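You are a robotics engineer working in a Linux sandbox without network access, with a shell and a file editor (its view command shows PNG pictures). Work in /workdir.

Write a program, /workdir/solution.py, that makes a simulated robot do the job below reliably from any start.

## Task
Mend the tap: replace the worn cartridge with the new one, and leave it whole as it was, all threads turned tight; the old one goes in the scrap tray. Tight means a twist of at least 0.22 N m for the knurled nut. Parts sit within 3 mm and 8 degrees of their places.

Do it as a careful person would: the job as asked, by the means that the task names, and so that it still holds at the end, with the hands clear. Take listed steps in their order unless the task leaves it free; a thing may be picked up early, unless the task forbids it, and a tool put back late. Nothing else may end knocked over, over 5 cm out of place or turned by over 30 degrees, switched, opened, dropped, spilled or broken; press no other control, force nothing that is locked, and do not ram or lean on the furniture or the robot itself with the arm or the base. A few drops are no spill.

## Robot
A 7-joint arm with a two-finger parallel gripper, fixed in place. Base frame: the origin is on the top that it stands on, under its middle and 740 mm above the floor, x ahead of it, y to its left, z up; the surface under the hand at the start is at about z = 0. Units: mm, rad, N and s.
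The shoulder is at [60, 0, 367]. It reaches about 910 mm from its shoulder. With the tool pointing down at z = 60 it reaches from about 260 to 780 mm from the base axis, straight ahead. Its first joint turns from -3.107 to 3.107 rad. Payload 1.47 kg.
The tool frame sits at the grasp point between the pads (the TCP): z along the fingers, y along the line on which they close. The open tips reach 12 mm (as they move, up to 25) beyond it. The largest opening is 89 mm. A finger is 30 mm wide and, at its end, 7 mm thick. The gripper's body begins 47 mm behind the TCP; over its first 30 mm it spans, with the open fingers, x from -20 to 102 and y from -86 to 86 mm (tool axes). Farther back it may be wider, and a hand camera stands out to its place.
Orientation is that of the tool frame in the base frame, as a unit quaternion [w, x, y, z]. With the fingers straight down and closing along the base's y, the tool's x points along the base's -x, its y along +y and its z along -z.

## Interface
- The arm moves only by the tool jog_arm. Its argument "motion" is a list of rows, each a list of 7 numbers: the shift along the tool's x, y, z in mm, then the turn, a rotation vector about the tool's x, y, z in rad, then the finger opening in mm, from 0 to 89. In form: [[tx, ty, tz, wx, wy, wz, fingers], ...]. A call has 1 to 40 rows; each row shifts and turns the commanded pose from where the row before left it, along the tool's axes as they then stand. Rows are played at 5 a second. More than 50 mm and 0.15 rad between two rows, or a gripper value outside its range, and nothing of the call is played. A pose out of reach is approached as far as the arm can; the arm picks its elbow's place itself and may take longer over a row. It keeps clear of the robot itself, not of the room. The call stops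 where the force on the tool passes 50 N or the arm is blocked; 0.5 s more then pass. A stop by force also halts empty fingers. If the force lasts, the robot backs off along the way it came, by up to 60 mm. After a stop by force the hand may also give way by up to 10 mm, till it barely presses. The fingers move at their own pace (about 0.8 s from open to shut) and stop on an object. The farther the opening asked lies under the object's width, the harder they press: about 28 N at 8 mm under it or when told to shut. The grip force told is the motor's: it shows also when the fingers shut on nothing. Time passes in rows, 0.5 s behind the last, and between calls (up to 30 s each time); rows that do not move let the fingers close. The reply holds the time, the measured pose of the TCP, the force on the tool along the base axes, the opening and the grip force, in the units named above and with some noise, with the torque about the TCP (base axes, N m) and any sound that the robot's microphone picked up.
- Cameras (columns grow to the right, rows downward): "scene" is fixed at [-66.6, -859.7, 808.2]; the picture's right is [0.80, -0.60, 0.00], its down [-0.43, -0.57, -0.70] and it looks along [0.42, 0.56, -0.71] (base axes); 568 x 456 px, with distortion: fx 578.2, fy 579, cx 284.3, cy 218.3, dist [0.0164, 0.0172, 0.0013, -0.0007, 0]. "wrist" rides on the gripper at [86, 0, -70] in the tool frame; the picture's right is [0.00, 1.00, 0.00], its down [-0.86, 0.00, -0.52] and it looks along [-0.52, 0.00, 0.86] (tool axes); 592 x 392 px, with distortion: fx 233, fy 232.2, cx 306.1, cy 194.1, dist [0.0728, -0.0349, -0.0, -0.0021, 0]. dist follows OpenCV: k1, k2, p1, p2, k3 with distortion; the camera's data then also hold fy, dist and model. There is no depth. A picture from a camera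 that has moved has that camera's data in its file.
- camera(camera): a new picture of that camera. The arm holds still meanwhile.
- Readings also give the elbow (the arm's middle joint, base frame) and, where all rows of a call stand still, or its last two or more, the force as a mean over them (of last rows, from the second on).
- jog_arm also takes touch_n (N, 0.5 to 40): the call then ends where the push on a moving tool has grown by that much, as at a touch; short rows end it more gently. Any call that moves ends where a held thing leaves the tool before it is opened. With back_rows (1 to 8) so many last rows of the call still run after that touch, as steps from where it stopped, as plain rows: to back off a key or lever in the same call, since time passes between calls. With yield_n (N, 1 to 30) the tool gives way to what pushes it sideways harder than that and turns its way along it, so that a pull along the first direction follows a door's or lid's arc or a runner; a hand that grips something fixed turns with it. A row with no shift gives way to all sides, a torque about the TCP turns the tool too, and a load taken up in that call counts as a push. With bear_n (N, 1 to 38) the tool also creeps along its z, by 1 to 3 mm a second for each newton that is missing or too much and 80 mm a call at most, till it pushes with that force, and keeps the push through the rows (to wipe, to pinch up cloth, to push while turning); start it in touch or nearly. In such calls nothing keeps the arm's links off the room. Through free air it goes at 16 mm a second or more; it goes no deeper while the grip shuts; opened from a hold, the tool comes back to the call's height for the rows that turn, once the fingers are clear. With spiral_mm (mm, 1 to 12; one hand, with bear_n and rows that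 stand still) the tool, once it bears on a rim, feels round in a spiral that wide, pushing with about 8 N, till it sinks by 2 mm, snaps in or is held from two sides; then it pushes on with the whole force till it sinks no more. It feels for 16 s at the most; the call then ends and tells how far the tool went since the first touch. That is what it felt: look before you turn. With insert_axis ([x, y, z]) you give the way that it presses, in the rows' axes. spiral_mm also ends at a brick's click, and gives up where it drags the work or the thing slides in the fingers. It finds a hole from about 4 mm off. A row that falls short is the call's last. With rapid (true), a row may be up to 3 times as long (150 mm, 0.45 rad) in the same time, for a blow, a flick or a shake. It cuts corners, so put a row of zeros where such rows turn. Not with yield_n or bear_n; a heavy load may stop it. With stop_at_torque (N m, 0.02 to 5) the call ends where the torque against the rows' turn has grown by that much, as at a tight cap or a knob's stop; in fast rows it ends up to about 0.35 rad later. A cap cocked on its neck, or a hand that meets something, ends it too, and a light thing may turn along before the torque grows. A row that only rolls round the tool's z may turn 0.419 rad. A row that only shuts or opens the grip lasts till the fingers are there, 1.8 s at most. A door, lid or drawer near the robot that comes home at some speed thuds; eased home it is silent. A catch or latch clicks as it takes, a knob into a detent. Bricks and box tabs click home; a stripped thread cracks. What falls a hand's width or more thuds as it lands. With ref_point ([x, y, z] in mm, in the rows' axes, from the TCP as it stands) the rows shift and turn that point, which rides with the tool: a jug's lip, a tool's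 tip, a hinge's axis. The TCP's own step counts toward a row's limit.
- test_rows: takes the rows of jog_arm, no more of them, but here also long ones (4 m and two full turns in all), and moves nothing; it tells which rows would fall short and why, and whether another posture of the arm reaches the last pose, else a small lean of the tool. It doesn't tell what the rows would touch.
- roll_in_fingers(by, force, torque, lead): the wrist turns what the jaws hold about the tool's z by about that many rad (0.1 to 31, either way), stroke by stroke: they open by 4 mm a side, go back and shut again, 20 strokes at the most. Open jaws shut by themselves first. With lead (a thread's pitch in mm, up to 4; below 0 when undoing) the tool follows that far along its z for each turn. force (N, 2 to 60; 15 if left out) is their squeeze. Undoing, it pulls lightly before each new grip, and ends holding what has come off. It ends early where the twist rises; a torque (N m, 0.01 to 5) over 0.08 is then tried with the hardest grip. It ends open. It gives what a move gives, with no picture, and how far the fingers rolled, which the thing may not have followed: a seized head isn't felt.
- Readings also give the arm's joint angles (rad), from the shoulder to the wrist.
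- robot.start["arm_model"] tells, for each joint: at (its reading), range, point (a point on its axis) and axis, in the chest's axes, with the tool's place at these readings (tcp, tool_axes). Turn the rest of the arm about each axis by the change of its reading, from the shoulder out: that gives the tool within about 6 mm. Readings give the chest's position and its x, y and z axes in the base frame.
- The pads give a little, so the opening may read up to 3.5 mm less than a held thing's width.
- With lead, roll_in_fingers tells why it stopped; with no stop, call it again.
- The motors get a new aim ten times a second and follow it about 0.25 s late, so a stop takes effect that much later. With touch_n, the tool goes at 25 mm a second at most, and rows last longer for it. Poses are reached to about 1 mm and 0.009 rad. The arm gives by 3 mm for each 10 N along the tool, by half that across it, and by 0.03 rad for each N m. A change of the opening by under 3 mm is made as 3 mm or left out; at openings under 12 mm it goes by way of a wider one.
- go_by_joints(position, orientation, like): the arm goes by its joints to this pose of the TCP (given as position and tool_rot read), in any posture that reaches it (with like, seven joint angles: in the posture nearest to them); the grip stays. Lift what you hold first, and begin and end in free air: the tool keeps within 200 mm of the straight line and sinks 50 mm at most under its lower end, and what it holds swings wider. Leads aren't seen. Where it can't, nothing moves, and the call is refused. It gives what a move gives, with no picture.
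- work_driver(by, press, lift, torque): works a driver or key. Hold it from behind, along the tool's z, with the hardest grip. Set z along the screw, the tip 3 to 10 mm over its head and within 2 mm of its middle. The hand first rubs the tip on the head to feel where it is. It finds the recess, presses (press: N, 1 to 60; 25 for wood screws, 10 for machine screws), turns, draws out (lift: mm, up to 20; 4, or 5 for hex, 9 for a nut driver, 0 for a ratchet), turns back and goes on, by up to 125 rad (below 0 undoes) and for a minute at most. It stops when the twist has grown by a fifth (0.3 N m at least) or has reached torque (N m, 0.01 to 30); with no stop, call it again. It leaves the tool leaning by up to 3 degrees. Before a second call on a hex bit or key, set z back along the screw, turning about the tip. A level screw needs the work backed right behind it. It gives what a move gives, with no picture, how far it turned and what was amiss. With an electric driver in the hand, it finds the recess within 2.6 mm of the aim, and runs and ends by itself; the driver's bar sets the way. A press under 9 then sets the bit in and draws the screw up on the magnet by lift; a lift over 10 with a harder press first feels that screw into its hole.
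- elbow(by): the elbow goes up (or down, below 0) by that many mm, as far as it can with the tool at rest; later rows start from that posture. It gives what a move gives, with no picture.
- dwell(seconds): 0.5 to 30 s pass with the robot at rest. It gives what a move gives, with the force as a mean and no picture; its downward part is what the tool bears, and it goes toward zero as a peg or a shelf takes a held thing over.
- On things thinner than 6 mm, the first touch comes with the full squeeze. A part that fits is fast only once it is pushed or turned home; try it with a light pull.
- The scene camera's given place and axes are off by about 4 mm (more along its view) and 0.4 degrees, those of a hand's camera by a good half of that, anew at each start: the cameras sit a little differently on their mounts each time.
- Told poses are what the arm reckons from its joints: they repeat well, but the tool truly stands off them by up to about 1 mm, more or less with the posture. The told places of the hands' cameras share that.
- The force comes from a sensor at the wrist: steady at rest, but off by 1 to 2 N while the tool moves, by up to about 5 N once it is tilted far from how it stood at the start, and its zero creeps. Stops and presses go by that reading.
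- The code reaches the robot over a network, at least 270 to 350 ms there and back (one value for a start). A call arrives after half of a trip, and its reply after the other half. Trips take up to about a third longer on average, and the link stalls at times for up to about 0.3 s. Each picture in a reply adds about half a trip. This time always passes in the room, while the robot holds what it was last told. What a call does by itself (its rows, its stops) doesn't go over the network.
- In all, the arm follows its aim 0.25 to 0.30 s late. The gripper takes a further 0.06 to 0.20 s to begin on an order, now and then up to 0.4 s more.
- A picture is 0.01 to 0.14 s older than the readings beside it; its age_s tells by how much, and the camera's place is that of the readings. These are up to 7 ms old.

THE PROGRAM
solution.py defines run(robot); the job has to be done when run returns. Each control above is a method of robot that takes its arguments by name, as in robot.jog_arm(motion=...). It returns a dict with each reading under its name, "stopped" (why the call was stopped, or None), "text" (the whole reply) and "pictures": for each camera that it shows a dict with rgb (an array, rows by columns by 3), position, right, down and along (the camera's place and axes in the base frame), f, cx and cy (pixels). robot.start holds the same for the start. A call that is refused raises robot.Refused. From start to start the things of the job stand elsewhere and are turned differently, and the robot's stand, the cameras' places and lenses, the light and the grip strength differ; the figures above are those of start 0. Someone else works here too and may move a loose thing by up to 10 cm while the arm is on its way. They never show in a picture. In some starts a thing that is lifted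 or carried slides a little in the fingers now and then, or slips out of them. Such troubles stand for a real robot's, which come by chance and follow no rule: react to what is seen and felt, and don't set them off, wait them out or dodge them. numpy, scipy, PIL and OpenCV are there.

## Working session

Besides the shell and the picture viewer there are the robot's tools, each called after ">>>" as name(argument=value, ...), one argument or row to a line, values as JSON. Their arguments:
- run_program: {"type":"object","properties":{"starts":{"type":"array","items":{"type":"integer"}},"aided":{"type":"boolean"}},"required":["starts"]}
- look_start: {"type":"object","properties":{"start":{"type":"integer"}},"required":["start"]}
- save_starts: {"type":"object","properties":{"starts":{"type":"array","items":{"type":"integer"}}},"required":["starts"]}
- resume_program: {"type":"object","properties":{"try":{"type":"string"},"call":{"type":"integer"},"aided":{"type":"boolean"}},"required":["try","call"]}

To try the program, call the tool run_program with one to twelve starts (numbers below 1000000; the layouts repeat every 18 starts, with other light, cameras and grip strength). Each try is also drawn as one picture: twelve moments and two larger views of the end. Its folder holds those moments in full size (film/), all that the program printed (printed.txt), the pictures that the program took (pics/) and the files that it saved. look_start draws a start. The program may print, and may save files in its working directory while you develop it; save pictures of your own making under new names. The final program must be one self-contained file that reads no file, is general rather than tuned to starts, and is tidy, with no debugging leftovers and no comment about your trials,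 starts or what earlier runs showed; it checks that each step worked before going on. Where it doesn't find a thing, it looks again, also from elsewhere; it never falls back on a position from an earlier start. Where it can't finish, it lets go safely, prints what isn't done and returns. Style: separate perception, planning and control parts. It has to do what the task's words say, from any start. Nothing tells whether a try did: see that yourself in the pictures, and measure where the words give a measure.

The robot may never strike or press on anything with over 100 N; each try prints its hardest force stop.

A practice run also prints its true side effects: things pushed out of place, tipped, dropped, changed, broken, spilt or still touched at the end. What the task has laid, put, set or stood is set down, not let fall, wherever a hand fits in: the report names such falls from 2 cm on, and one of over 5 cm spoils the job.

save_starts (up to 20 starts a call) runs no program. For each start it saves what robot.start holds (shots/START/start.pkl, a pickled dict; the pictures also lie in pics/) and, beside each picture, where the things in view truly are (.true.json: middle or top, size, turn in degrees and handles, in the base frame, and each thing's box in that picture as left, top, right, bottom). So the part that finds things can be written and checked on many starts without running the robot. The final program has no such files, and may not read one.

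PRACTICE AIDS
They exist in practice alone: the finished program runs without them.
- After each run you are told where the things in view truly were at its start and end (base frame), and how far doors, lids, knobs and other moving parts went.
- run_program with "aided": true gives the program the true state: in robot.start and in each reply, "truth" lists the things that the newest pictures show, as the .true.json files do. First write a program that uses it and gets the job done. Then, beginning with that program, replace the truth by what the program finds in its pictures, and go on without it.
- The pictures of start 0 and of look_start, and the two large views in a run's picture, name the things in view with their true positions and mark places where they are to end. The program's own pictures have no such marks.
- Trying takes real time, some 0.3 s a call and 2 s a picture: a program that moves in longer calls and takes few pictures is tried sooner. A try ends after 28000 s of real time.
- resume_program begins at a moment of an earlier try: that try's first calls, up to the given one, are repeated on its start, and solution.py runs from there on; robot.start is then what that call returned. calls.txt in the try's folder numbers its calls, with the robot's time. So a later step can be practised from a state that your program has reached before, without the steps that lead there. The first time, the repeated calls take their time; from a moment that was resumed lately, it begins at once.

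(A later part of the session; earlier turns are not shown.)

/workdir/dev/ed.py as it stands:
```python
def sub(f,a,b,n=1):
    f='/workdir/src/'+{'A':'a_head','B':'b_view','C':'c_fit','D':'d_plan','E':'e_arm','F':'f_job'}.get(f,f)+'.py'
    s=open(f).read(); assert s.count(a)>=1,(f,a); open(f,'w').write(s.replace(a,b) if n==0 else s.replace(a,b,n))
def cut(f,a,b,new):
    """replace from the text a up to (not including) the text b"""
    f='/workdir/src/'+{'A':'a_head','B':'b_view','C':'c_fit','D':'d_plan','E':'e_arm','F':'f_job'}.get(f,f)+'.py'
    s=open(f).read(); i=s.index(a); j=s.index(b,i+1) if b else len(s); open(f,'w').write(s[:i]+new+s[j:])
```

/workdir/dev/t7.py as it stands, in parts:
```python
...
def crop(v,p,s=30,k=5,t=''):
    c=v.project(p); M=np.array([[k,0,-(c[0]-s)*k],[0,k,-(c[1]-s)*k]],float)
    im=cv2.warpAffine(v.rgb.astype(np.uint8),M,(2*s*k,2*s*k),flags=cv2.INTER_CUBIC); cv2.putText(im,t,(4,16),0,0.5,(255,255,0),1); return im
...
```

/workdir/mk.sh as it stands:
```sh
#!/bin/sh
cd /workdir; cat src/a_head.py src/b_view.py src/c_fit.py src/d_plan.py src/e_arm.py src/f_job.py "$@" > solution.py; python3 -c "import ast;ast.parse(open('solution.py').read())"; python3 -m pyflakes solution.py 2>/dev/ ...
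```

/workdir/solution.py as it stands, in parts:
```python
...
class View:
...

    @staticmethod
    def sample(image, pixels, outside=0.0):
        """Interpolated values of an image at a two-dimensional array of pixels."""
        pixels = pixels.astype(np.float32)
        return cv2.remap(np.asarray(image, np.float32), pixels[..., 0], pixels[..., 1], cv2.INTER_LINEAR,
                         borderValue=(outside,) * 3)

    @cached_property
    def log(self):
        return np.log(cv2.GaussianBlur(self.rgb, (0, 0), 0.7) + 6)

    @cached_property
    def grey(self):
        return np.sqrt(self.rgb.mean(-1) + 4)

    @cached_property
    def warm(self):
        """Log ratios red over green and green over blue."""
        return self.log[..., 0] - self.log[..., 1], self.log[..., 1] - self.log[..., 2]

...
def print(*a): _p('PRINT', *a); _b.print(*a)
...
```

```bash
cd /workdir; sed -n 341,660p src/f_job.py
```

```text
        shift, opening = self.plan.way_clear(part, self.arm.pose, width), self.arm.opening
        self.arm.rise(4)
        self.arm.fingers(max(width - 28, 0))
        self.arm.feel(self.arm.pose.shifted(shift + 2 * UP), touch=15, step=3.0)
        self.arm.fingers(opening)
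        self.plan.places[part] = self.plan.places[part].shifted(shift)

    def reach_round(self, part, yaws):
        """Brings the open fingers down round a part on the tap."""
        hand = at_height(self.plan.tap_pose(part, yaws), self.plan.places[part].p[2] + part.hold)
        self.approach(hand, part.opening)
        self.descend(hand, part)
        self.arm.settle(hand)

    def take_from_tap(self, part, yaws):
        self.reach_round(part, yaws)
        place = self.plan.places[part]
        return self.note_grip(part, Pose(self.plan.tap.at(UP * place.p[2]), place.R))

    def set_down(self, hand):
        """Lowers the held part until it bears, and lets go; False if it meets something too soon."""
        part = self.arm.holding
        self.arm.feel(hand.shifted(UP * 20), touch=5)
        for _ in range(4):
            height = self.arm.pose.p[2]
            if not self.arm.feel(hand.shifted(-UP * 10), touch=3.5, step=1.5) or height - self.arm.pose.p[2] < 1.5:
                break
        place, seen = self.check_hold()
        ground = self.plan.ground(place.at(UP * WAIST))
        if underside(part, place) - ground > (5 if seen else 22):
            self.arm.move(self.above(hand))
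            return False
        standing = Pose.of(*place.at(UP * WAIST)[:2], ground, place.yaw)
        self.plan.places[part] = place if place.tilt > LEANING else standing
        self.arm.release(self.arm.gap + (PLAY if part is WORN else 26))
        if is_steep(hand):
            self.arm.move(drawn_in(backed(self.arm.pose, 45)), step=6.0)
        self.arm.rise(max(part.height + 45 - self.arm.pose.p[2], 50))
        self.arm.straighten()
        return True

    def park(self):
        """Stands the held part on free table."""
        part = self.arm.holding
        for _ in range(TRIES):
            hand = self.choose(self.plan.parkings(part, self.held, self.arm.pose))
            spot = (hand @ self.held).at(UP * WAIST)
            self.travel(self.above(hand))
            view = self.look()
            self.plan.tray = find_tray(view, spot, 250, 3.0) or self.plan.tray
            for other, place in list(self.plan.places.items()):
                if not self.plan.on_tap(place) and place.tilt < LEANING and np.linalg.norm(place.p - spot) < 200:
                    self.spot(other, [view], place.p, 120)
            if min(block.distance(spot) for block in self.plan.blocks()) < 45:
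                continue
            if self.set_down(hand):
                return
            self.plan.strangers.append(Block.rod(spot, spot + 20 * UP, 30.0))
        raise Trouble(f"no room was found for the {part.name}")

    def recover(self, trouble):
        """Gets the hand free and learns where the part that it had or wanted is now."""
        if self.arm.holding:
            self.lift_clear()
            return self.park()
        hand = self.arm.pose
        self.arm.fingers(max(self.arm.gap, trouble.part.opening) if isinstance(trouble, Missed) else self.arm.gap + 16)
        self.arm.feel(self.above(hand), touch=15)
        self.arm.rise(max(190 - self.arm.pose.p[2], 5))
        self.arm.straighten()
        if isinstance(trouble, Dropped):
            if trouble.part is WORN and self.plan.off_axis(hand) < 10:      # it has most likely slid back in
                return self.plan.note(WORN, self.plan.home(WORN))
            self.plan.places[trouble.part] = at_height(hand, 0)
        if isinstance(trouble, Missed):
            self.search(trouble.part)

    def attempt(self, step, *parts):
        """Does a step, and does it again after each mishap; a slip counts less, since it comes by chance."""
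        trouble, failures = None, 0.0
        while failures < TRIES:
            try:
                if trouble:
                    self.recover(trouble)
                return step(*parts)
            except (Trouble, self.robot.Refused) as error:
                trouble = error
                failures += 0.25 if isinstance(trouble, Dropped) else 1.0
                print(f"Mishap: {trouble}.")
        raise trouble

    # ---------------------------------------------------------------- the steps

    def is_on_tap(self, part):
        return part in self.plan.places and self.plan.seated(part, self.plan.places[part])

    def pull_off(self, part):
        """Pulls the handle or the dome off the tap and parks it."""
        if not self.is_on_tap(part):
            return
        fast = self.plan.places[part].p[2] == part.home
        view = self.take_from_tap(part, (0, np.pi) if part is HANDLE else (np.pi / 2, -np.pi / 2))
        if fast:
            self.plan.tap = at_height(Pose((view.hand @ self.held).p, self.plan.tap.R), 0)
        if fast and part is DOME:
            seen, support = fit_part(view, part, self.plan.home(part), STANDING)
            bias = view.hand.R.T @ (seen.p - self.plan.home(part).p)
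            if support >= SURE and np.linalg.norm(bias) < 3:
                self.arm.mount = self.arm.mount.shifted(-bias)
                self.gripped = self.gripped.shifted(-bias)
        self.arm.rise(18, step=1.5)
        self.lift_clear()
        self.park()

    def lift_clear(self):
        self.arm.rise(max(CLEAR - (self.arm.pose @ self.held).p[2], 5), step=5.0)

    def unscrew(self):
        """Turns the nut off the tap, unless it only lies there, and parks it."""
        if not self.is_on_tap(NUT):
            return
        self.reach_round(NUT, YAWS)
        if self.plan.places[NUT].p[2] < NUT.rest - 2.5 or not self.arm.comes_up(NUT):
            self.arm.opening = 0.0
            if not any("come off" in self.arm.screw(-2 * np.pi, force=30, torque=1.0) for _ in range(6)):
                raise Trouble("the nut does not come off")
        place, _ = fit_part(self.look(), NUT, at_height(self.plan.tap, self.arm.pose.p[2] - NUT.hold), ON_AXIS)
        self.note_grip(NUT, place)
        self.lift_clear()
        self.park()

    def scrap(self):
        """Takes the worn cartridge to the scrap tray."""
        if self.is_on_tap(WORN):
            self.take_from_tap(WORN, YAWS)
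            self.arm.rise(45, step=3.0)
        else:
            self.take_loose(WORN)
        self.plan.tray = self.plan.tray or self.seek(find_tray)
        for _ in range(TRIES):
            hand = self.choose(self.plan.scrappings(self.held, self.arm.pose))
            self.travel(self.above(hand))
            self.plan.tray = self.see_tray()
            if self.plan.tray_holds(hand @ self.held, 6) and self.set_down(hand):
                break
        else:
            raise Trouble("the worn cartridge could not be set down in the tray")
        self.search(WORN)
        if not self.plan.in_tray(self.plan.places[WORN].at(UP * 25), 6):
            raise Trouble("the worn cartridge is not in the tray")

    def put_on(self, part):
        """Brings a part to rest on the tap; ends with the open fingers round it."""
        if self.is_on_tap(part):
            if self.plan.places[part].p[2] < part.rest + 1.8:
                return self.reach_round(part, (0, np.pi))
            self.take_from_tap(part, (0, np.pi))
            self.lift_clear()
            self.park()
        self.take_loose(part)
        if self.held.tilt > 0.15:
            self.park()
            self.take_loose(part)
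        yaw = self.plan.tap_pose(part, YAWS).yaw + self.held.yaw if part is NUT else self.plan.tap.yaw
        self.bring_over_tap(part, yaw)
        askew = wrap(self.sink(part).yaw - yaw)
        if part is NEW:         # its lug has play in the slot, and the handle will point as it does
            self.arm.swivel(self.plan.tap.p, 0.3)
            self.arm.swivel(self.plan.tap.p, -self.arm.swivel(self.plan.tap.p, -0.4) / 2)
        elif part is HANDLE and abs(askew) > 0.02:
            self.arm.swivel(self.plan.tap.p, -askew)
        self.plan.places[part] = self.plan.tap.shifted(UP * part.rest)
        self.arm.release(part.opening)

    def bring_over_tap(self, part, yaw):
        """Carries the held part to just over its seat, and makes up for any slide in the fingers."""
        def hand_for(height):
            return Pose.of(*self.plan.tap.p[:2], height, yaw) @ self.held.inverse()
        self.travel(hand_for(part.entry + 18 if part is NEW else CLEAR))
        self.check_hold()
        if self.held.tilt > 0.15:
            raise Trouble(f"the {part.name} has tilted in the fingers")
        self.arm.settle(at_height(hand_for(0), self.arm.pose.p[2]), tolerance=1.0)
        self.descend(hand_for(part.entry + 7))
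        self.check_hold()
        self.arm.settle(hand_for(part.entry + 7))

    def sink(self, part):
        """Lowers the held part until it rests on the tap, easing it in where it catches."""
        turns = {HANDLE: [0.06, -0.12, 0.18], NEW: [0.1, -0.2, 0.29, -0.38, 0.48, -0.58]}.get(part, [])
        aims, rounds = [self.arm.pose @ Pose.of(x, y, 0) for x, y in AIMS], 2
        while True:
            way = (self.arm.pose @ self.held).p[2] - part.rest + 4
            self.arm.feel(self.arm.pose.shifted(-UP * way), touch=9, step=1.0, yield_n=1.5)
            place, _ = self.check_hold()
            above = place.p[2] - part.rest
            if self.plan.off_axis(place) > 6 or place.tilt > (0.2 if above < 1.8 else 0.08):
                raise Trouble(f"the {part.name} has shifted in the fingers")
            if above < 1.8:
                return place
            if turns and (part is HANDLE or above < 10):
                self.arm.wiggle(turns.pop(0))
            elif aims and place.p[2] > part.entry - 8:
                self.arm.settle(aims.pop(0))
            elif rounds:
                rounds -= 1
                self.arm.feel_round()
            else:
                raise Trouble(f"the {part.name} does not go onto the tap")

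    def height_on_tap(self, part):
        """How far above its home the camera shows a part on the tap; against glare it looks again from higher up."""
        for _ in range(3):
            place, support = fit_part(self.look(), part, at_height(self.plan.places[part], part.home), ON_AXIS,
                                      reaches=(8, 5, 2.5, 1.5))
            if support >= FAINT * (0.5 if part is NUT else 1):      # the cartridge hides half of the nut
                self.plan.places[part] = place
                return place.p[2] - part.home
            self.arm.rise(15)
        raise Missed(part, "is not seen on the tap")

    def fit_cartridge(self):
        self.put_on(NEW)
        self.arm.rise(50)

    def fit_nut(self):
        self.put_on(NUT)
        self.arm.settle(Pose.of(*self.plan.tap.at(UP * (NUT.rest + NUT.hold)), self.arm.pose.yaw))
        for _ in range(8):
            stop = self.arm.screw(2 * np.pi, force=20, torque=NUT_TORQUE)
            if stop:
                break
        self.arm.fingers(NUT.opening)
        if self.height_on_tap(NUT) > (NUT.rest - NUT.home) / 2 or "rose to the torque" not in stop:
            self.unscrew()
            raise Trouble("the nut did not turn down tight")
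        self.arm.rise(50)

    def press(self, part, force):
        """Presses on the dome or the handle with the fingertips; tells whether it snapped home."""
        over = Pose.of(*self.plan.tap.at(UP * (part.rest + part.height + 32)), self.arm.pose.yaw)
        self.arm.move(over)
        self.arm.settle(over, tolerance=0.7)
        self.arm.feel(over.shifted(-UP * 14), touch=3, step=1.5)
        self.arm.press(force)
        self.arm.rise(12)
        return self.arm.heard_snap()

    def press_on(self, part):
        """Puts the dome or the handle on and presses it home; where no snap is heard, a light pull tries it."""
        self.put_on(part)
        self.arm.rise(part.height + 38 - part.hold)
        if self.height_on_tap(part) > 6:
            raise Trouble(f"the {part.name} has stuck on the way down")
        self.arm.fingers(14 if part is HANDLE else 28)
        self.arm.heard_snap()
        if not any(self.press(part, force) for force in (24, 30, 36)):
            self.reach_round(part, (0, np.pi))
            if self.arm.comes_up(part):
                raise Trouble(f"the {part.name} did not snap home")
            self.arm.fingers(part.opening)
            self.arm.rise(part.height + 38 - part.hold)
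        self.arm.fingers(part.opening)
        if self.height_on_tap(part) > 3:
            raise Trouble(f"the {part.name} sits too high")
        if part is HANDLE and abs(wrap(self.plan.places[part].yaw - self.plan.tap.yaw)) > 0.14:
            self.pull_off(part)
            raise Trouble("the handle sat askew")

    def let_go(self):
        """Sets down whatever is still held, and lifts the hand clear."""
        with suppress(Trouble, self.robot.Refused):
            if self.arm.holding:
                self.lift_clear()
                self.park()
        with suppress(Trouble, self.robot.Refused):
            if self.arm.holding:
                self.arm.feel(at_height(self.arm.pose, 20), touch=4)
        with suppress(Trouble, self.robot.Refused):
            self.arm.release(self.arm.gap + 26)
            self.arm.rise(max(240 - self.arm.pose.p[2], 10))

    def run(self):
        steps = {"finding the tap": (self.survey,),
                 "pulling off the handle": (self.pull_off, HANDLE),
                 "pulling off the dome cover": (self.pull_off, DOME),
                 "undoing the nut": (self.unscrew,),
                 "scrapping the worn cartridge": (self.scrap,),
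                 "fitting the new cartridge": (self.fit_cartridge,),
                 "tightening the nut": (self.fit_nut,),
                 "pressing on the dome cover": (self.press_on, DOME),
                 "pressing on the handle": (self.press_on, HANDLE)}
        undone = list(steps)
        for name, (step, *parts) in steps.items():
            try:
                self.attempt(step, *parts)
                undone.remove(name)
            except Exception as error:      # whatever went wrong, the hand has to let go safely
                print(f"Gave up {name}: {error}.")
                self.let_go()
                if step != self.scrap or self.is_on_tap(WORN):
                    break
        self.let_go()
        print(f"Not done: {'; '.join(undone)}." if undone else "The tap is mended.")


def run(robot):
    Job(robot).run()
```

```bash
cd /workdir; ./mk.sh; cat > /tmp/unused.py <<'E'
import ast,re,collections
s=open('solution.py').read(); t=ast.parse(s)
words=collections.Counter(re.findall(r'[A-Za-z_]\w*',s))
used=collections.Counter()
for n in ast.walk(t):
    if isinstance(n,ast.Name) and isinstance(n.ctx,ast.Load): used[n.id]+=1
    if isinstance(n,ast.Attribute) and isinstance(n.ctx,ast.Load): used[n.attr]+=1
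for n in ast.walk(t):
    if isinstance(n,(ast.FunctionDef,ast.ClassDef)) and not used[n.name] and not n.name.startswith('__'): print('def',n.name)
    if isinstance(n,ast.Name) and isinstance(n.ctx,ast.Store) and not used[n.id] and n.id!='_': print('name',n.id,n.lineno)
    if isinstance(n,ast.Attribute) and isinstance(n.ctx,ast.Store) and not used[n.attr]: print('attr',n.attr,n.lineno)
    if isinstance(n,(ast.Import,ast.ImportFrom)):
        for a in n.names:
            if not used[a.asname or a.name]: print('import',a.name)
for f in ast.walk(t):
    if isinstance(f,ast.FunctionDef):
        loads={n.id for n in ast.walk(f) if isinstance(n,ast.Name) and isinstance(n.ctx,ast.Load)}
        for a in f.args.args:
            if a.arg not in loads and a.arg!='self': print('arg',f.name,a.arg)
        for n in ast.walk(f):
            if isinstance(n,ast.Name) and isinstance(n.ctx,ast.Store) and n.id not in loads and n.id!='_': print('local',f.name,n.id)
E
python3 /tmp/unused.py; grep -nE "open\(|pickle|truth|print\(|import os|time\." solution.py; wc solution.py; cp solution.py dev/clean_086.py; cat dev/sum.sh; df -h /workdir | tail -1
```

```text
def grey
1955:                print(f"Mishap: {trouble}.")
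2165:                print(f"Gave up {name}: {error}.")
2170:        print(f"Not done: {'; '.join(undone)}." if undone else "The tap is mended.")
  2174  12482 105407 solution.py
#!/bin/sh
# short story of the recoveries in a run: the last body fit of each search, grasps, parks, mishaps
python3 - "$@" <<'PY'
import sys,re
L=open(f'/workdir/runs/{sys.argv[1]}/log.txt').read().split('\n'); body=[]; out=[]
for i,l in enumerate(L):
    s=l.strip()
    if ' body ' in s: body.append(s); continue
    key=s.startswith(('take_awk','push_out','draw_clear','take_stand','set_down','PRINT','FORCED','untwist','raise_el','| SHORT')) or 'passed its limit' in s
    if key:
        if body:
            b=max(body,key=lambda b: float(re.search(r'sup (\S+)',b)[1])); out.append('  [%d looks] '%len(body)+b[2:].replace('array','')[:130]); body=[]
        if s.startswith(('take_awk','push_out')): s+=' '+next((x.strip() for x in L[i+1:i+6] if '->' in x),'')
        out.append(s[:120])
a,b=(map(int,sys.argv[2:4]) if len(sys.argv)>2 else (0,999)); print('\n'.join(out[a:b]))
PY
/dev/vda        252G   16G   66G  19% /
```

```bash
cd /workdir; grep -n "\.grey\b" src/*.py dev/hook.py; python3 - <<'E'
exec(open('/workdir/dev/ed.py').read())
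sub('B','''    @cached_property
    def grey(self):
        return np.sqrt(self.rgb.mean(-1) + 4)

''','')
E
./mk.sh; python3 /tmp/unused.py; cp solution.py dev/clean_086.py; wc -l solution.py
```

```text
2170 solution.py
```

>>> run_program(
  starts=[1013,1014,1015,1016,1017,1018,1019,1020,1021,1022,1023,1024],
)

```text
start 1013: the program ran to its end; ended at 750 s after 258 calls; force stops 0; side effects: none; picture: runs/086_start1013/film.png
truly, at the start (base frame, mm): new cartridge middle [117.0, -524.0, 33.0], turned 123.0 degrees; dome cover middle [325.0, -500.0, 104.0], turned -90.0 degrees; tap handle middle [298.0, -500.0, 138.0], turned -90.0 degrees; scrap top [286.0, -171.0, 4.0], turned -87.0 degrees; tap leaflet middle [550.0, -388.0, 133.0], turned -74.0 degrees; scrap tray middle [286.0, -171.0, 13.0], turned -87.0 degrees
truly, at the end (base frame, mm): dome cover middle [325.0, -500.0, 104.0], turned -90.0 degrees; tap handle middle [298.0, -499.0, 138.0], turned -92.0 degrees; worn cartridge middle [284.0, -186.0, 37.0], turned -90.0 degrees; scrap top [286.0, -171.0, 4.0], turned -87.0 degrees; tap leaflet middle [550.0, -388.0, 133.0], turned -74.0 degrees; scrap tray middle [286.0, -171.0, 13.0], turned -87.0 degrees
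The tap is mended.

start 1014: the program ran to its end; ended at 802 s after 262 calls; force stops 0; side effects: none; picture: runs/086_start1014/film.png
truly, at the start (base frame, mm): new cartridge middle [405.0, -6.0, 33.0], turned -123.0 degrees; dome cover middle [325.0, 200.0, 104.0], turned -90.0 degrees; tap handle middle [298.0, 200.0, 138.0], turned -90.0 degrees; scrap top [290.0, 452.0, 4.0], turned -51.0 degrees; tap leaflet middle [486.0, 315.0, 133.0], turned -89.0 degrees; scrap tray middle [290.0, 452.0, 13.0], turned -51.0 degrees
truly, at the end (base frame, mm): dome cover middle [325.0, 200.0, 104.0], turned -90.0 degrees; tap handle middle [298.0, 200.0, 138.0], turned -90.0 degrees; worn cartridge middle [278.0, 465.0, 37.0], turned -112.0 degrees; scrap top [290.0, 452.0, 4.0], turned -51.0 degrees; tap leaflet middle [486.0, 315.0, 133.0], turned -89.0 degrees; scrap tray middle [290.0, 452.0, 13.0], turned -51.0 degrees
truly, parts that move: tool box lid turns from 0 (shut) to 105 (open) degrees: -0 at the start, -0 to -0 on the way, -0 at the end
The tap is mended.

start 1015: the program ran to its end; ended at 789 s after 268 calls; force stops 0; side effects: none; picture: runs/086_start1015/film.png
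truly, at the start (base frame, mm): new cartridge middle [425.0, 54.0, 33.0], turned 172.0 degrees; dome cover middle [442.0, -18.0, 104.0], turned -135.0 degrees; tap handle middle [423.0, 2.0, 138.0], turned -135.0 degrees; scrap top [545.0, 247.0, 4.0], turned -134.0 degrees; scrap tray middle [545.0, 247.0, 13.0], turned -134.0 degrees
truly, at the end (base frame, mm): dome cover middle [442.0, -18.0, 104.0], turned -135.0 degrees; tap handle middle [423.0, 2.0, 138.0], turned -135.0 degrees; worn cartridge middle [539.0, 252.0, 37.0], turned -150.0 degrees; scrap top [545.0, 247.0, 4.0], turned -134.0 degrees; tap leaflet middle [749.0, 41.0, 133.0], turned -137.0 degrees; scrap tray middle [545.0, 247.0, 13.0], turned -134.0 degrees
truly, parts that move: tool box lid turns from 0 (shut) to 105 (open) degrees: -0 at the start, -0 to -0 on the way, -0 at the end
The tap is mended.

start 1016: the program ran to its end; ended at 758 s after 261 calls; force stops 0; side effects: none; picture: runs/086_start1016/film.png
truly, at the start (base frame, mm): new cartridge middle [706.0, 92.0, 33.0], turned -73.0 degrees; dome cover middle [550.0, 275.0, 104.0], turned 0.0 degrees; tap handle middle [550.0, 248.0, 138.0], turned 0.0 degrees; scrap top [297.0, 328.0, 4.0], turned 9.0 degrees
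truly, at the end (base frame, mm): dome cover middle [550.0, 275.0, 104.0], turned 0.0 degrees; tap handle middle [550.0, 248.0, 138.0], turned 0.0 degrees; worn cartridge middle [279.0, 320.0, 37.0], turned -110.0 degrees; scrap top [297.0, 328.0, 4.0], turned 9.0 degrees; tap leaflet middle [404.0, 532.0, 133.0], turned 2.0 degrees; scrap tray middle [297.0, 328.0, 13.0], turned 9.0 degrees
The tap is mended.

start 1017: the program ran to its end; ended at 762 s after 252 calls; force stops 0; side effects: none; picture: runs/086_start1017/film.png
truly, at the start (base frame, mm): new cartridge middle [377.0, -91.0, 33.0], turned -75.0 degrees; dome cover middle [301.0, -18.0, 104.0], turned -135.0 degrees; tap handle middle [281.0, 2.0, 138.0], turned -135.0 degrees; scrap top [382.0, 246.0, 4.0], turned -147.0 degrees; tool box lid middle [176.0, -530.0, 167.0], turned to -0.0 degrees (shut 0.0, open 105.0); tool box middle [177.0, -530.0, 62.0], turned -135.0 degrees
truly, at the end (base frame, mm): dome cover middle [301.0, -18.0, 104.0], turned -135.0 degrees; tap handle middle [281.0, 2.0, 138.0], turned -135.0 degrees; worn cartridge middle [367.0, 240.0, 37.0], turned -131.0 degrees; scrap top [382.0, 246.0, 4.0], turned -147.0 degrees; scrap tray middle [382.0, 246.0, 13.0], turned -147.0 degrees; tap leaflet middle [636.0, 108.0, 133.0], turned -130.0 degrees
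truly, parts that move: tool box lid turns from 0 (shut) to 105 (open) degrees: -0 at the start, -0 to -0 on the way, -0 at the end
The tap is mended.

start 1018: the program ran to its end; ended at 744 s after 259 calls; force stops 0; side effects: none; picture: runs/086_start1018/film.png
truly, at the start (base frame, mm): new cartridge middle [433.0, 123.0, 33.0], turned 1.0 degrees; dome cover middle [442.0, -18.0, 104.0], turned -135.0 degrees; tap handle middle [423.0, 2.0, 138.0], turned -135.0 degrees; scrap top [618.0, 232.0, 4.0], turned -154.0 degrees; tool box lid middle [318.0, -530.0, 167.0], turned to -0.0 degrees (shut 0.0, open 105.0)
truly, at the end (base frame, mm): dome cover middle [442.0, -18.0, 104.0], turned -135.0 degrees; tap handle middle [422.0, 1.0, 138.0], turned -134.0 degrees; worn cartridge middle [587.0, 235.0, 37.0], turned -117.0 degrees; scrap top [618.0, 232.0, 4.0], turned -154.0 degrees; tap leaflet middle [761.0, 31.0, 133.0], turned -137.0 degrees; scrap tray middle [618.0, 232.0, 13.0], turned -154.0 degrees
truly, parts that move: tool box lid turns from 0 (shut) to 105 (open) degrees: -0 at the start, -0 to -0 on the way, -0 at the end
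The tap is mended.

start 1019: the program ran to its end; ended at 789 s after 279 calls; force stops 0; side effects: none; picture: runs/086_start1019/film.png
truly, at the start (base frame, mm): new cartridge middle [578.0, -9.0, 33.0], turned 134.0 degrees; dome cover middle [583.0, 195.0, 104.0], turned -135.0 degrees; tap handle middle [564.0, 214.0, 138.0], turned -135.0 degrees; scrap top [632.0, 419.0, 4.0], turned -146.0 degrees; tool box lid middle [459.0, -317.0, 167.0], turned to -0.0 degrees (shut 0.0, open 105.0); tool box middle [460.0, -318.0, 62.0], turned -135.0 degrees
truly, at the end (base frame, mm): dome cover middle [583.0, 195.0, 104.0], turned -130.0 degrees; tap handle middle [564.0, 214.0, 138.0], turned -135.0 degrees; worn cartridge middle [597.0, 408.0, 37.0], turned -116.0 degrees; scrap top [632.0, 419.0, 4.0], turned -146.0 degrees; scrap tray middle [632.0, 419.0, 13.0], turned -146.0 degrees; tap leaflet middle [983.0, 259.0, 133.0], turned -144.0 degrees
truly, parts that move: tool box lid turns from 0 (shut) to 105 (open) degrees: -0 at the start, -0 to -0 on the way, -0 at the end
Mishap: the dome cover was not where the fingers reached for it.
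The tap is mended.

start 1020: the program ran to its end; ended at 848 s after 286 calls; force stops 0; side effects: none; picture: runs/086_start1020/film.png
truly, at the start (base frame, mm): new cartridge middle [153.0, -348.0, 33.0], turned 54.0 degrees; dome cover middle [200.0, -225.0, 104.0], turned 180.0 degrees; tap handle middle [200.0, -198.0, 138.0], turned 180.0 degrees; scrap top [511.0, -171.0, 4.0], turned 147.0 degrees; scrap tray middle [511.0, -171.0, 13.0], turned 147.0 degrees
truly, at the end (base frame, mm): dome cover middle [200.0, -225.0, 104.0], turned 180.0 degrees; tap handle middle [199.0, -198.0, 138.0], turned -179.0 degrees; worn cartridge middle [484.0, -151.0, 37.0], turned 115.0 degrees; scrap top [511.0, -171.0, 4.0], turned 147.0 degrees; tap leaflet middle [437.0, -421.0, 133.0], turned -169.0 degrees; scrap tray middle [511.0, -171.0, 13.0], turned 147.0 degrees
truly, parts that move: tool box lid turns from 0 (shut) to 105 (open) degrees: -0 at the start, -0 to -0 on the way, -0 at the end
The tap is mended.

start 1021: the program ran to its end; ended at 863 s after 293 calls; force stops 0; side effects: none; picture: runs/086_start1021/film.png
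truly, at the start (base frame, mm): new cartridge middle [350.0, 50.0, 33.0], turned 148.0 degrees; dome cover middle [407.0, -53.0, 104.0], turned -135.0 degrees; tap handle middle [387.0, -34.0, 138.0], turned -135.0 degrees; scrap top [557.0, 192.0, 4.0], turned -121.0 degrees; tap leaflet middle [672.0, -69.0, 133.0], turned -120.0 degrees
truly, at the end (base frame, mm): dome cover middle [407.0, -53.0, 104.0], turned -135.0 degrees; tap handle middle [387.0, -34.0, 138.0], turned -134.0 degrees; worn cartridge middle [551.0, 175.0, 37.0], turned -34.0 degrees; scrap top [557.0, 192.0, 4.0], turned -121.0 degrees; tap leaflet middle [672.0, -69.0, 133.0], turned -120.0 degrees; scrap tray middle [557.0, 192.0, 13.0], turned -121.0 degrees
Mishap: the handle slipped out of the fingers.
The tap is mended.

start 1022: the program ran to its end; ended at 1163 s after 381 calls; force stops 0; side effects: none; picture: runs/086_start1022/film.png
truly, at the start (base frame, mm): new cartridge middle [278.0, -158.0, 33.0], turned 60.0 degrees; dome cover middle [442.0, -18.0, 104.0], turned -135.0 degrees; tap handle middle [423.0, 2.0, 138.0], turned -135.0 degrees; scrap top [680.0, 165.0, 4.0], turned -119.0 degrees; tool box lid middle [318.0, -530.0, 167.0], turned to -0.0 degrees (shut 0.0, open 105.0); tool box middle [318.0, -530.0, 62.0], turned -135.0 degrees
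truly, at the end (base frame, mm): dome cover middle [442.0, -18.0, 104.0], turned -136.0 degrees; tap handle middle [422.0, 1.0, 138.0], turned -134.0 degrees; worn cartridge middle [680.0, 200.0, 37.0], turned -13.0 degrees; scrap top [680.0, 165.0, 4.0], turned -119.0 degrees; tap leaflet middle [794.0, -3.0, 133.0], turned -131.0 degrees; scrap tray middle [680.0, 165.0, 13.0], turned -119.0 degrees
truly, parts that move: tool box lid turns from 0 (shut) to 105 (open) degrees: -0 at the start, -0 to -0 on the way, -0 at the end
Mishap: the handle slipped out of the fingers.
Mishap: the knurled nut slipped out of the fingers.
Mishap: the handle was not reached.
Mishap: the handle slipped out of the fingers.
The tap is mended.

start 1023: the program ran to its end; ended at 725 s after 252 calls; force stops 0; side effects: none; picture: runs/086_start1023/film.png
truly, at the start (base frame, mm): new cartridge middle [177.0, 298.0, 33.0], turned 72.0 degrees; dome cover middle [325.0, 500.0, 104.0], turned -90.0 degrees; tap handle middle [298.0, 500.0, 138.0], turned -90.0 degrees; scrap top [219.0, 761.0, 4.0], turned -90.0 degrees
truly, at the end (base frame, mm): dome cover middle [325.0, 500.0, 104.0], turned -90.0 degrees; tap handle middle [298.0, 500.0, 138.0], turned -91.0 degrees; worn cartridge middle [220.0, 731.0, 37.0], turned -88.0 degrees; scrap top [219.0, 761.0, 4.0], turned -90.0 degrees; scrap tray middle [219.0, 761.0, 13.0], turned -90.0 degrees; tap leaflet middle [528.0, 814.0, 133.0], turned -74.0 degrees
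Mishap: the knurled nut slipped out of the fingers.
The tap is mended.

start 1024: the program ran to its end; ended at 768 s after 260 calls; force stops 0; side effects: none; picture: runs/086_start1024/film.png
truly, at the start (base frame, mm): new cartridge middle [210.0, -112.0, 33.0], turned -170.0 degrees; dome cover middle [442.0, -18.0, 104.0], turned -135.0 degrees; tap handle middle [423.0, 2.0, 138.0], turned -135.0 degrees; scrap top [657.0, 234.0, 4.0], turned -133.0 degrees; tap leaflet middle [728.0, -12.0, 133.0], turned -124.0 degrees
truly, at the end (base frame, mm): dome cover middle [442.0, -18.0, 104.0], turned -135.0 degrees; tap handle middle [423.0, 2.0, 138.0], turned -135.0 degrees; worn cartridge middle [647.0, 247.0, 37.0], turned 1.0 degrees; scrap top [657.0, 234.0, 4.0], turned -133.0 degrees; tap leaflet middle [728.0, -12.0, 133.0], turned -124.0 degrees; scrap tray middle [657.0, 234.0, 13.0], turned -133.0 degrees
truly, parts that move: tool box lid turns from 0 (shut) to 105 (open) degrees: -0 at the start, -0 to -0 on the way, -0 at the end
The tap is mended.
```

View /workdir/runs/086_start1022/film.png

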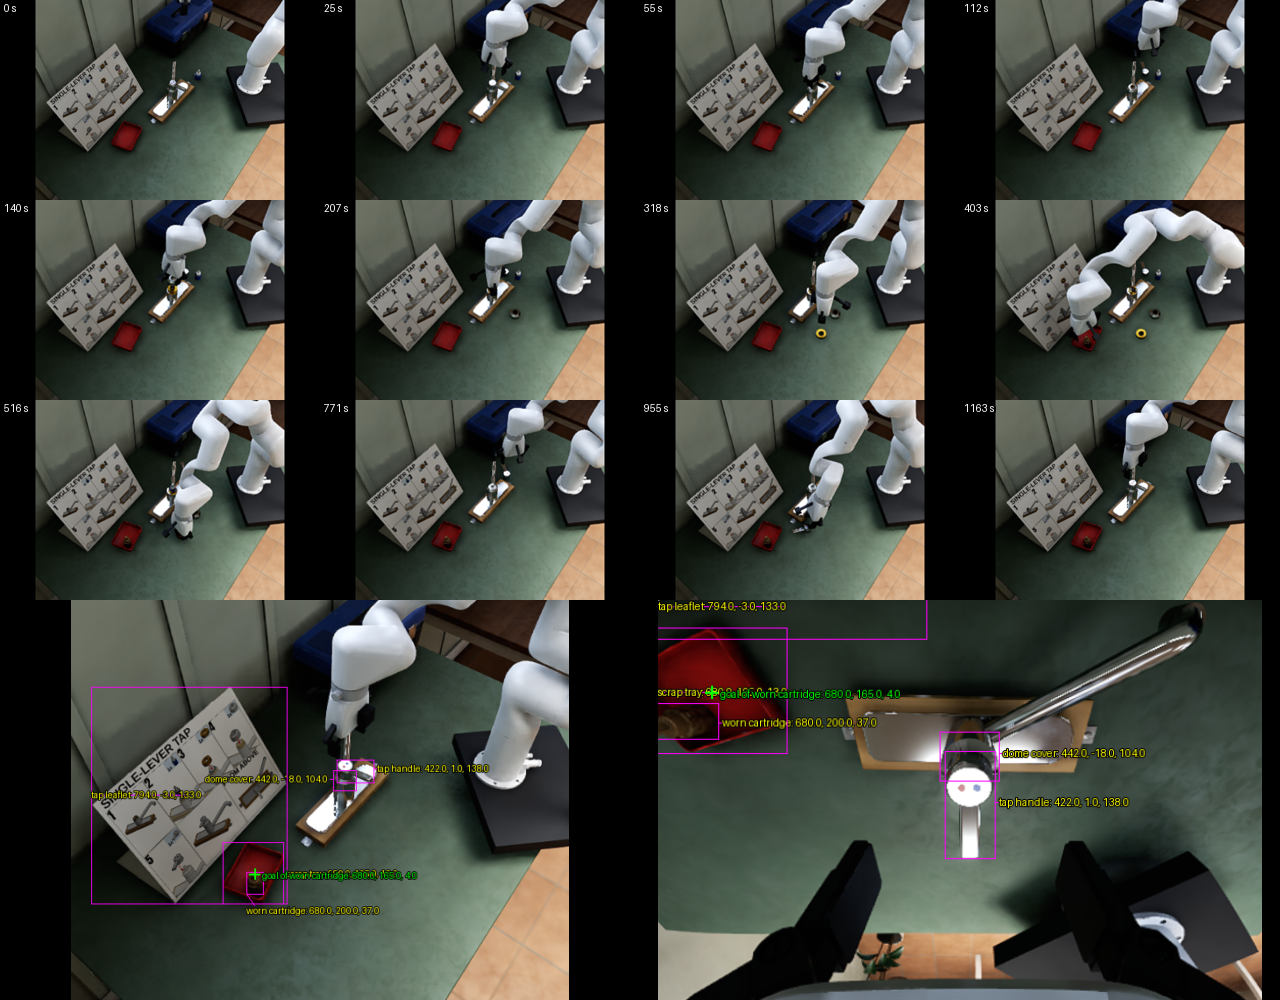

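```bash
cd /workdir; ls runs/086_start1022 runs/086_start1022/film; ls runs/086_start1022/pics | wc -l; sed -n 1,6p runs/086_start1022/calls.txt | cut -c1-250; for s in $(seq 1013 1024); do echo -n "$s: "; grep -n "roll_in" runs/086_start$s/calls.txt | cut -c1-150 | tail -1; done
```

```text
runs/086_start1022:
calls.txt
film
film.png
pics
printed.txt
solution.py

runs/086_start1022/film:
00_0s.png
01_25s.png
02_55s.png
03_112s.png
04_140s.png
05_207s.png
06_318s.png
07_403s.png
08_516s.png
09_771s.png
10_955s.png
11_1163s.png
184
1 0.2 s camera
2 9.9 s jog_arm
3 12.6 s jog_arm
4 12.9 s camera
5 16.8 s jog_arm
6 17.2 s camera
1013: 172:172 594.5 s roll_in_fingers
1014: 184:184 649.5 s roll_in_fingers
1015: 192:192 653.9 s roll_in_fingers
1016: 176:176 606.0 s roll_in_fingers
1017: 178:178 628.2 s roll_in_fingers
1018: 183:183 607.5 s roll_in_fingers
1019: 183:183 600.4 s roll_in_fingers
1020: 213:213 706.0 s roll_in_fingers
1021: 189:189 654.1 s roll_in_fingers
1022: 181:181 648.7 s roll_in_fingers
1023: 180:180 598.5 s roll_in_fingers
1024: 187:187 632.4 s roll_in_fingers
```

```bash
cd /workdir; ls runs/086_start1022/pics | head -4; cat > /tmp/m12.py <<'E'
import sys,glob,re,os
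from PIL import Image, ImageDraw
run=sys.argv[1]; dirs=sorted(glob.glob(f'/workdir/runs/{run}_start*'))
W,H=210,200
M=Image.new('RGB',(W*6,H*4))
for i,d in enumerate(dirs):
    calls=[l.split() for l in open(d+'/calls.txt')]
    last=max(k for k,c in enumerate(calls) if c[-1]=='roll_in_fingers')
    n=sum(c[-1]=='camera' for c in calls[:last])
    pics=sorted(glob.glob(d+'/pics/*.png'))
    pics=[p for p in pics if not os.path.basename(p).startswith('000')]
    for j,p in enumerate((pics[n],pics[-1])):
        im=Image.open(p).convert('RGB').crop((201,90,411,290)); ImageDraw.Draw(im).text((2,2),d[-4:]+' '+os.path.basename(p),fill=(255,255,0))
        M.paste(im,((i%6)*W,(i//6*2+j)*H))
M.save('/tmp/m.png')
E
python3 /tmp/m12.py 086
```

```text
000_scene.json
000_scene.png
000_wrist.json
000_wrist.png
```

View /tmp/m.png

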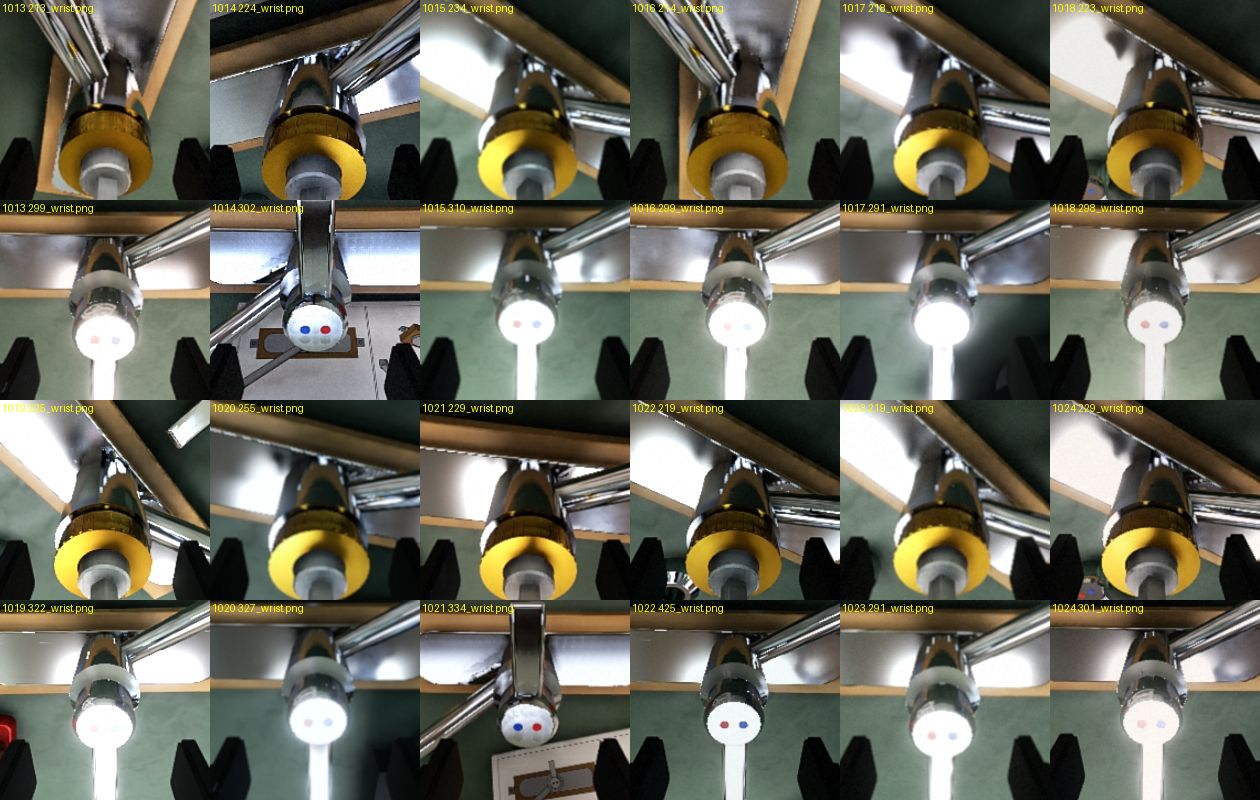

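```bash
cd /workdir; ./mk.sh dev/hook.py; wc -l solution.py
```

```text
2266 solution.py
```

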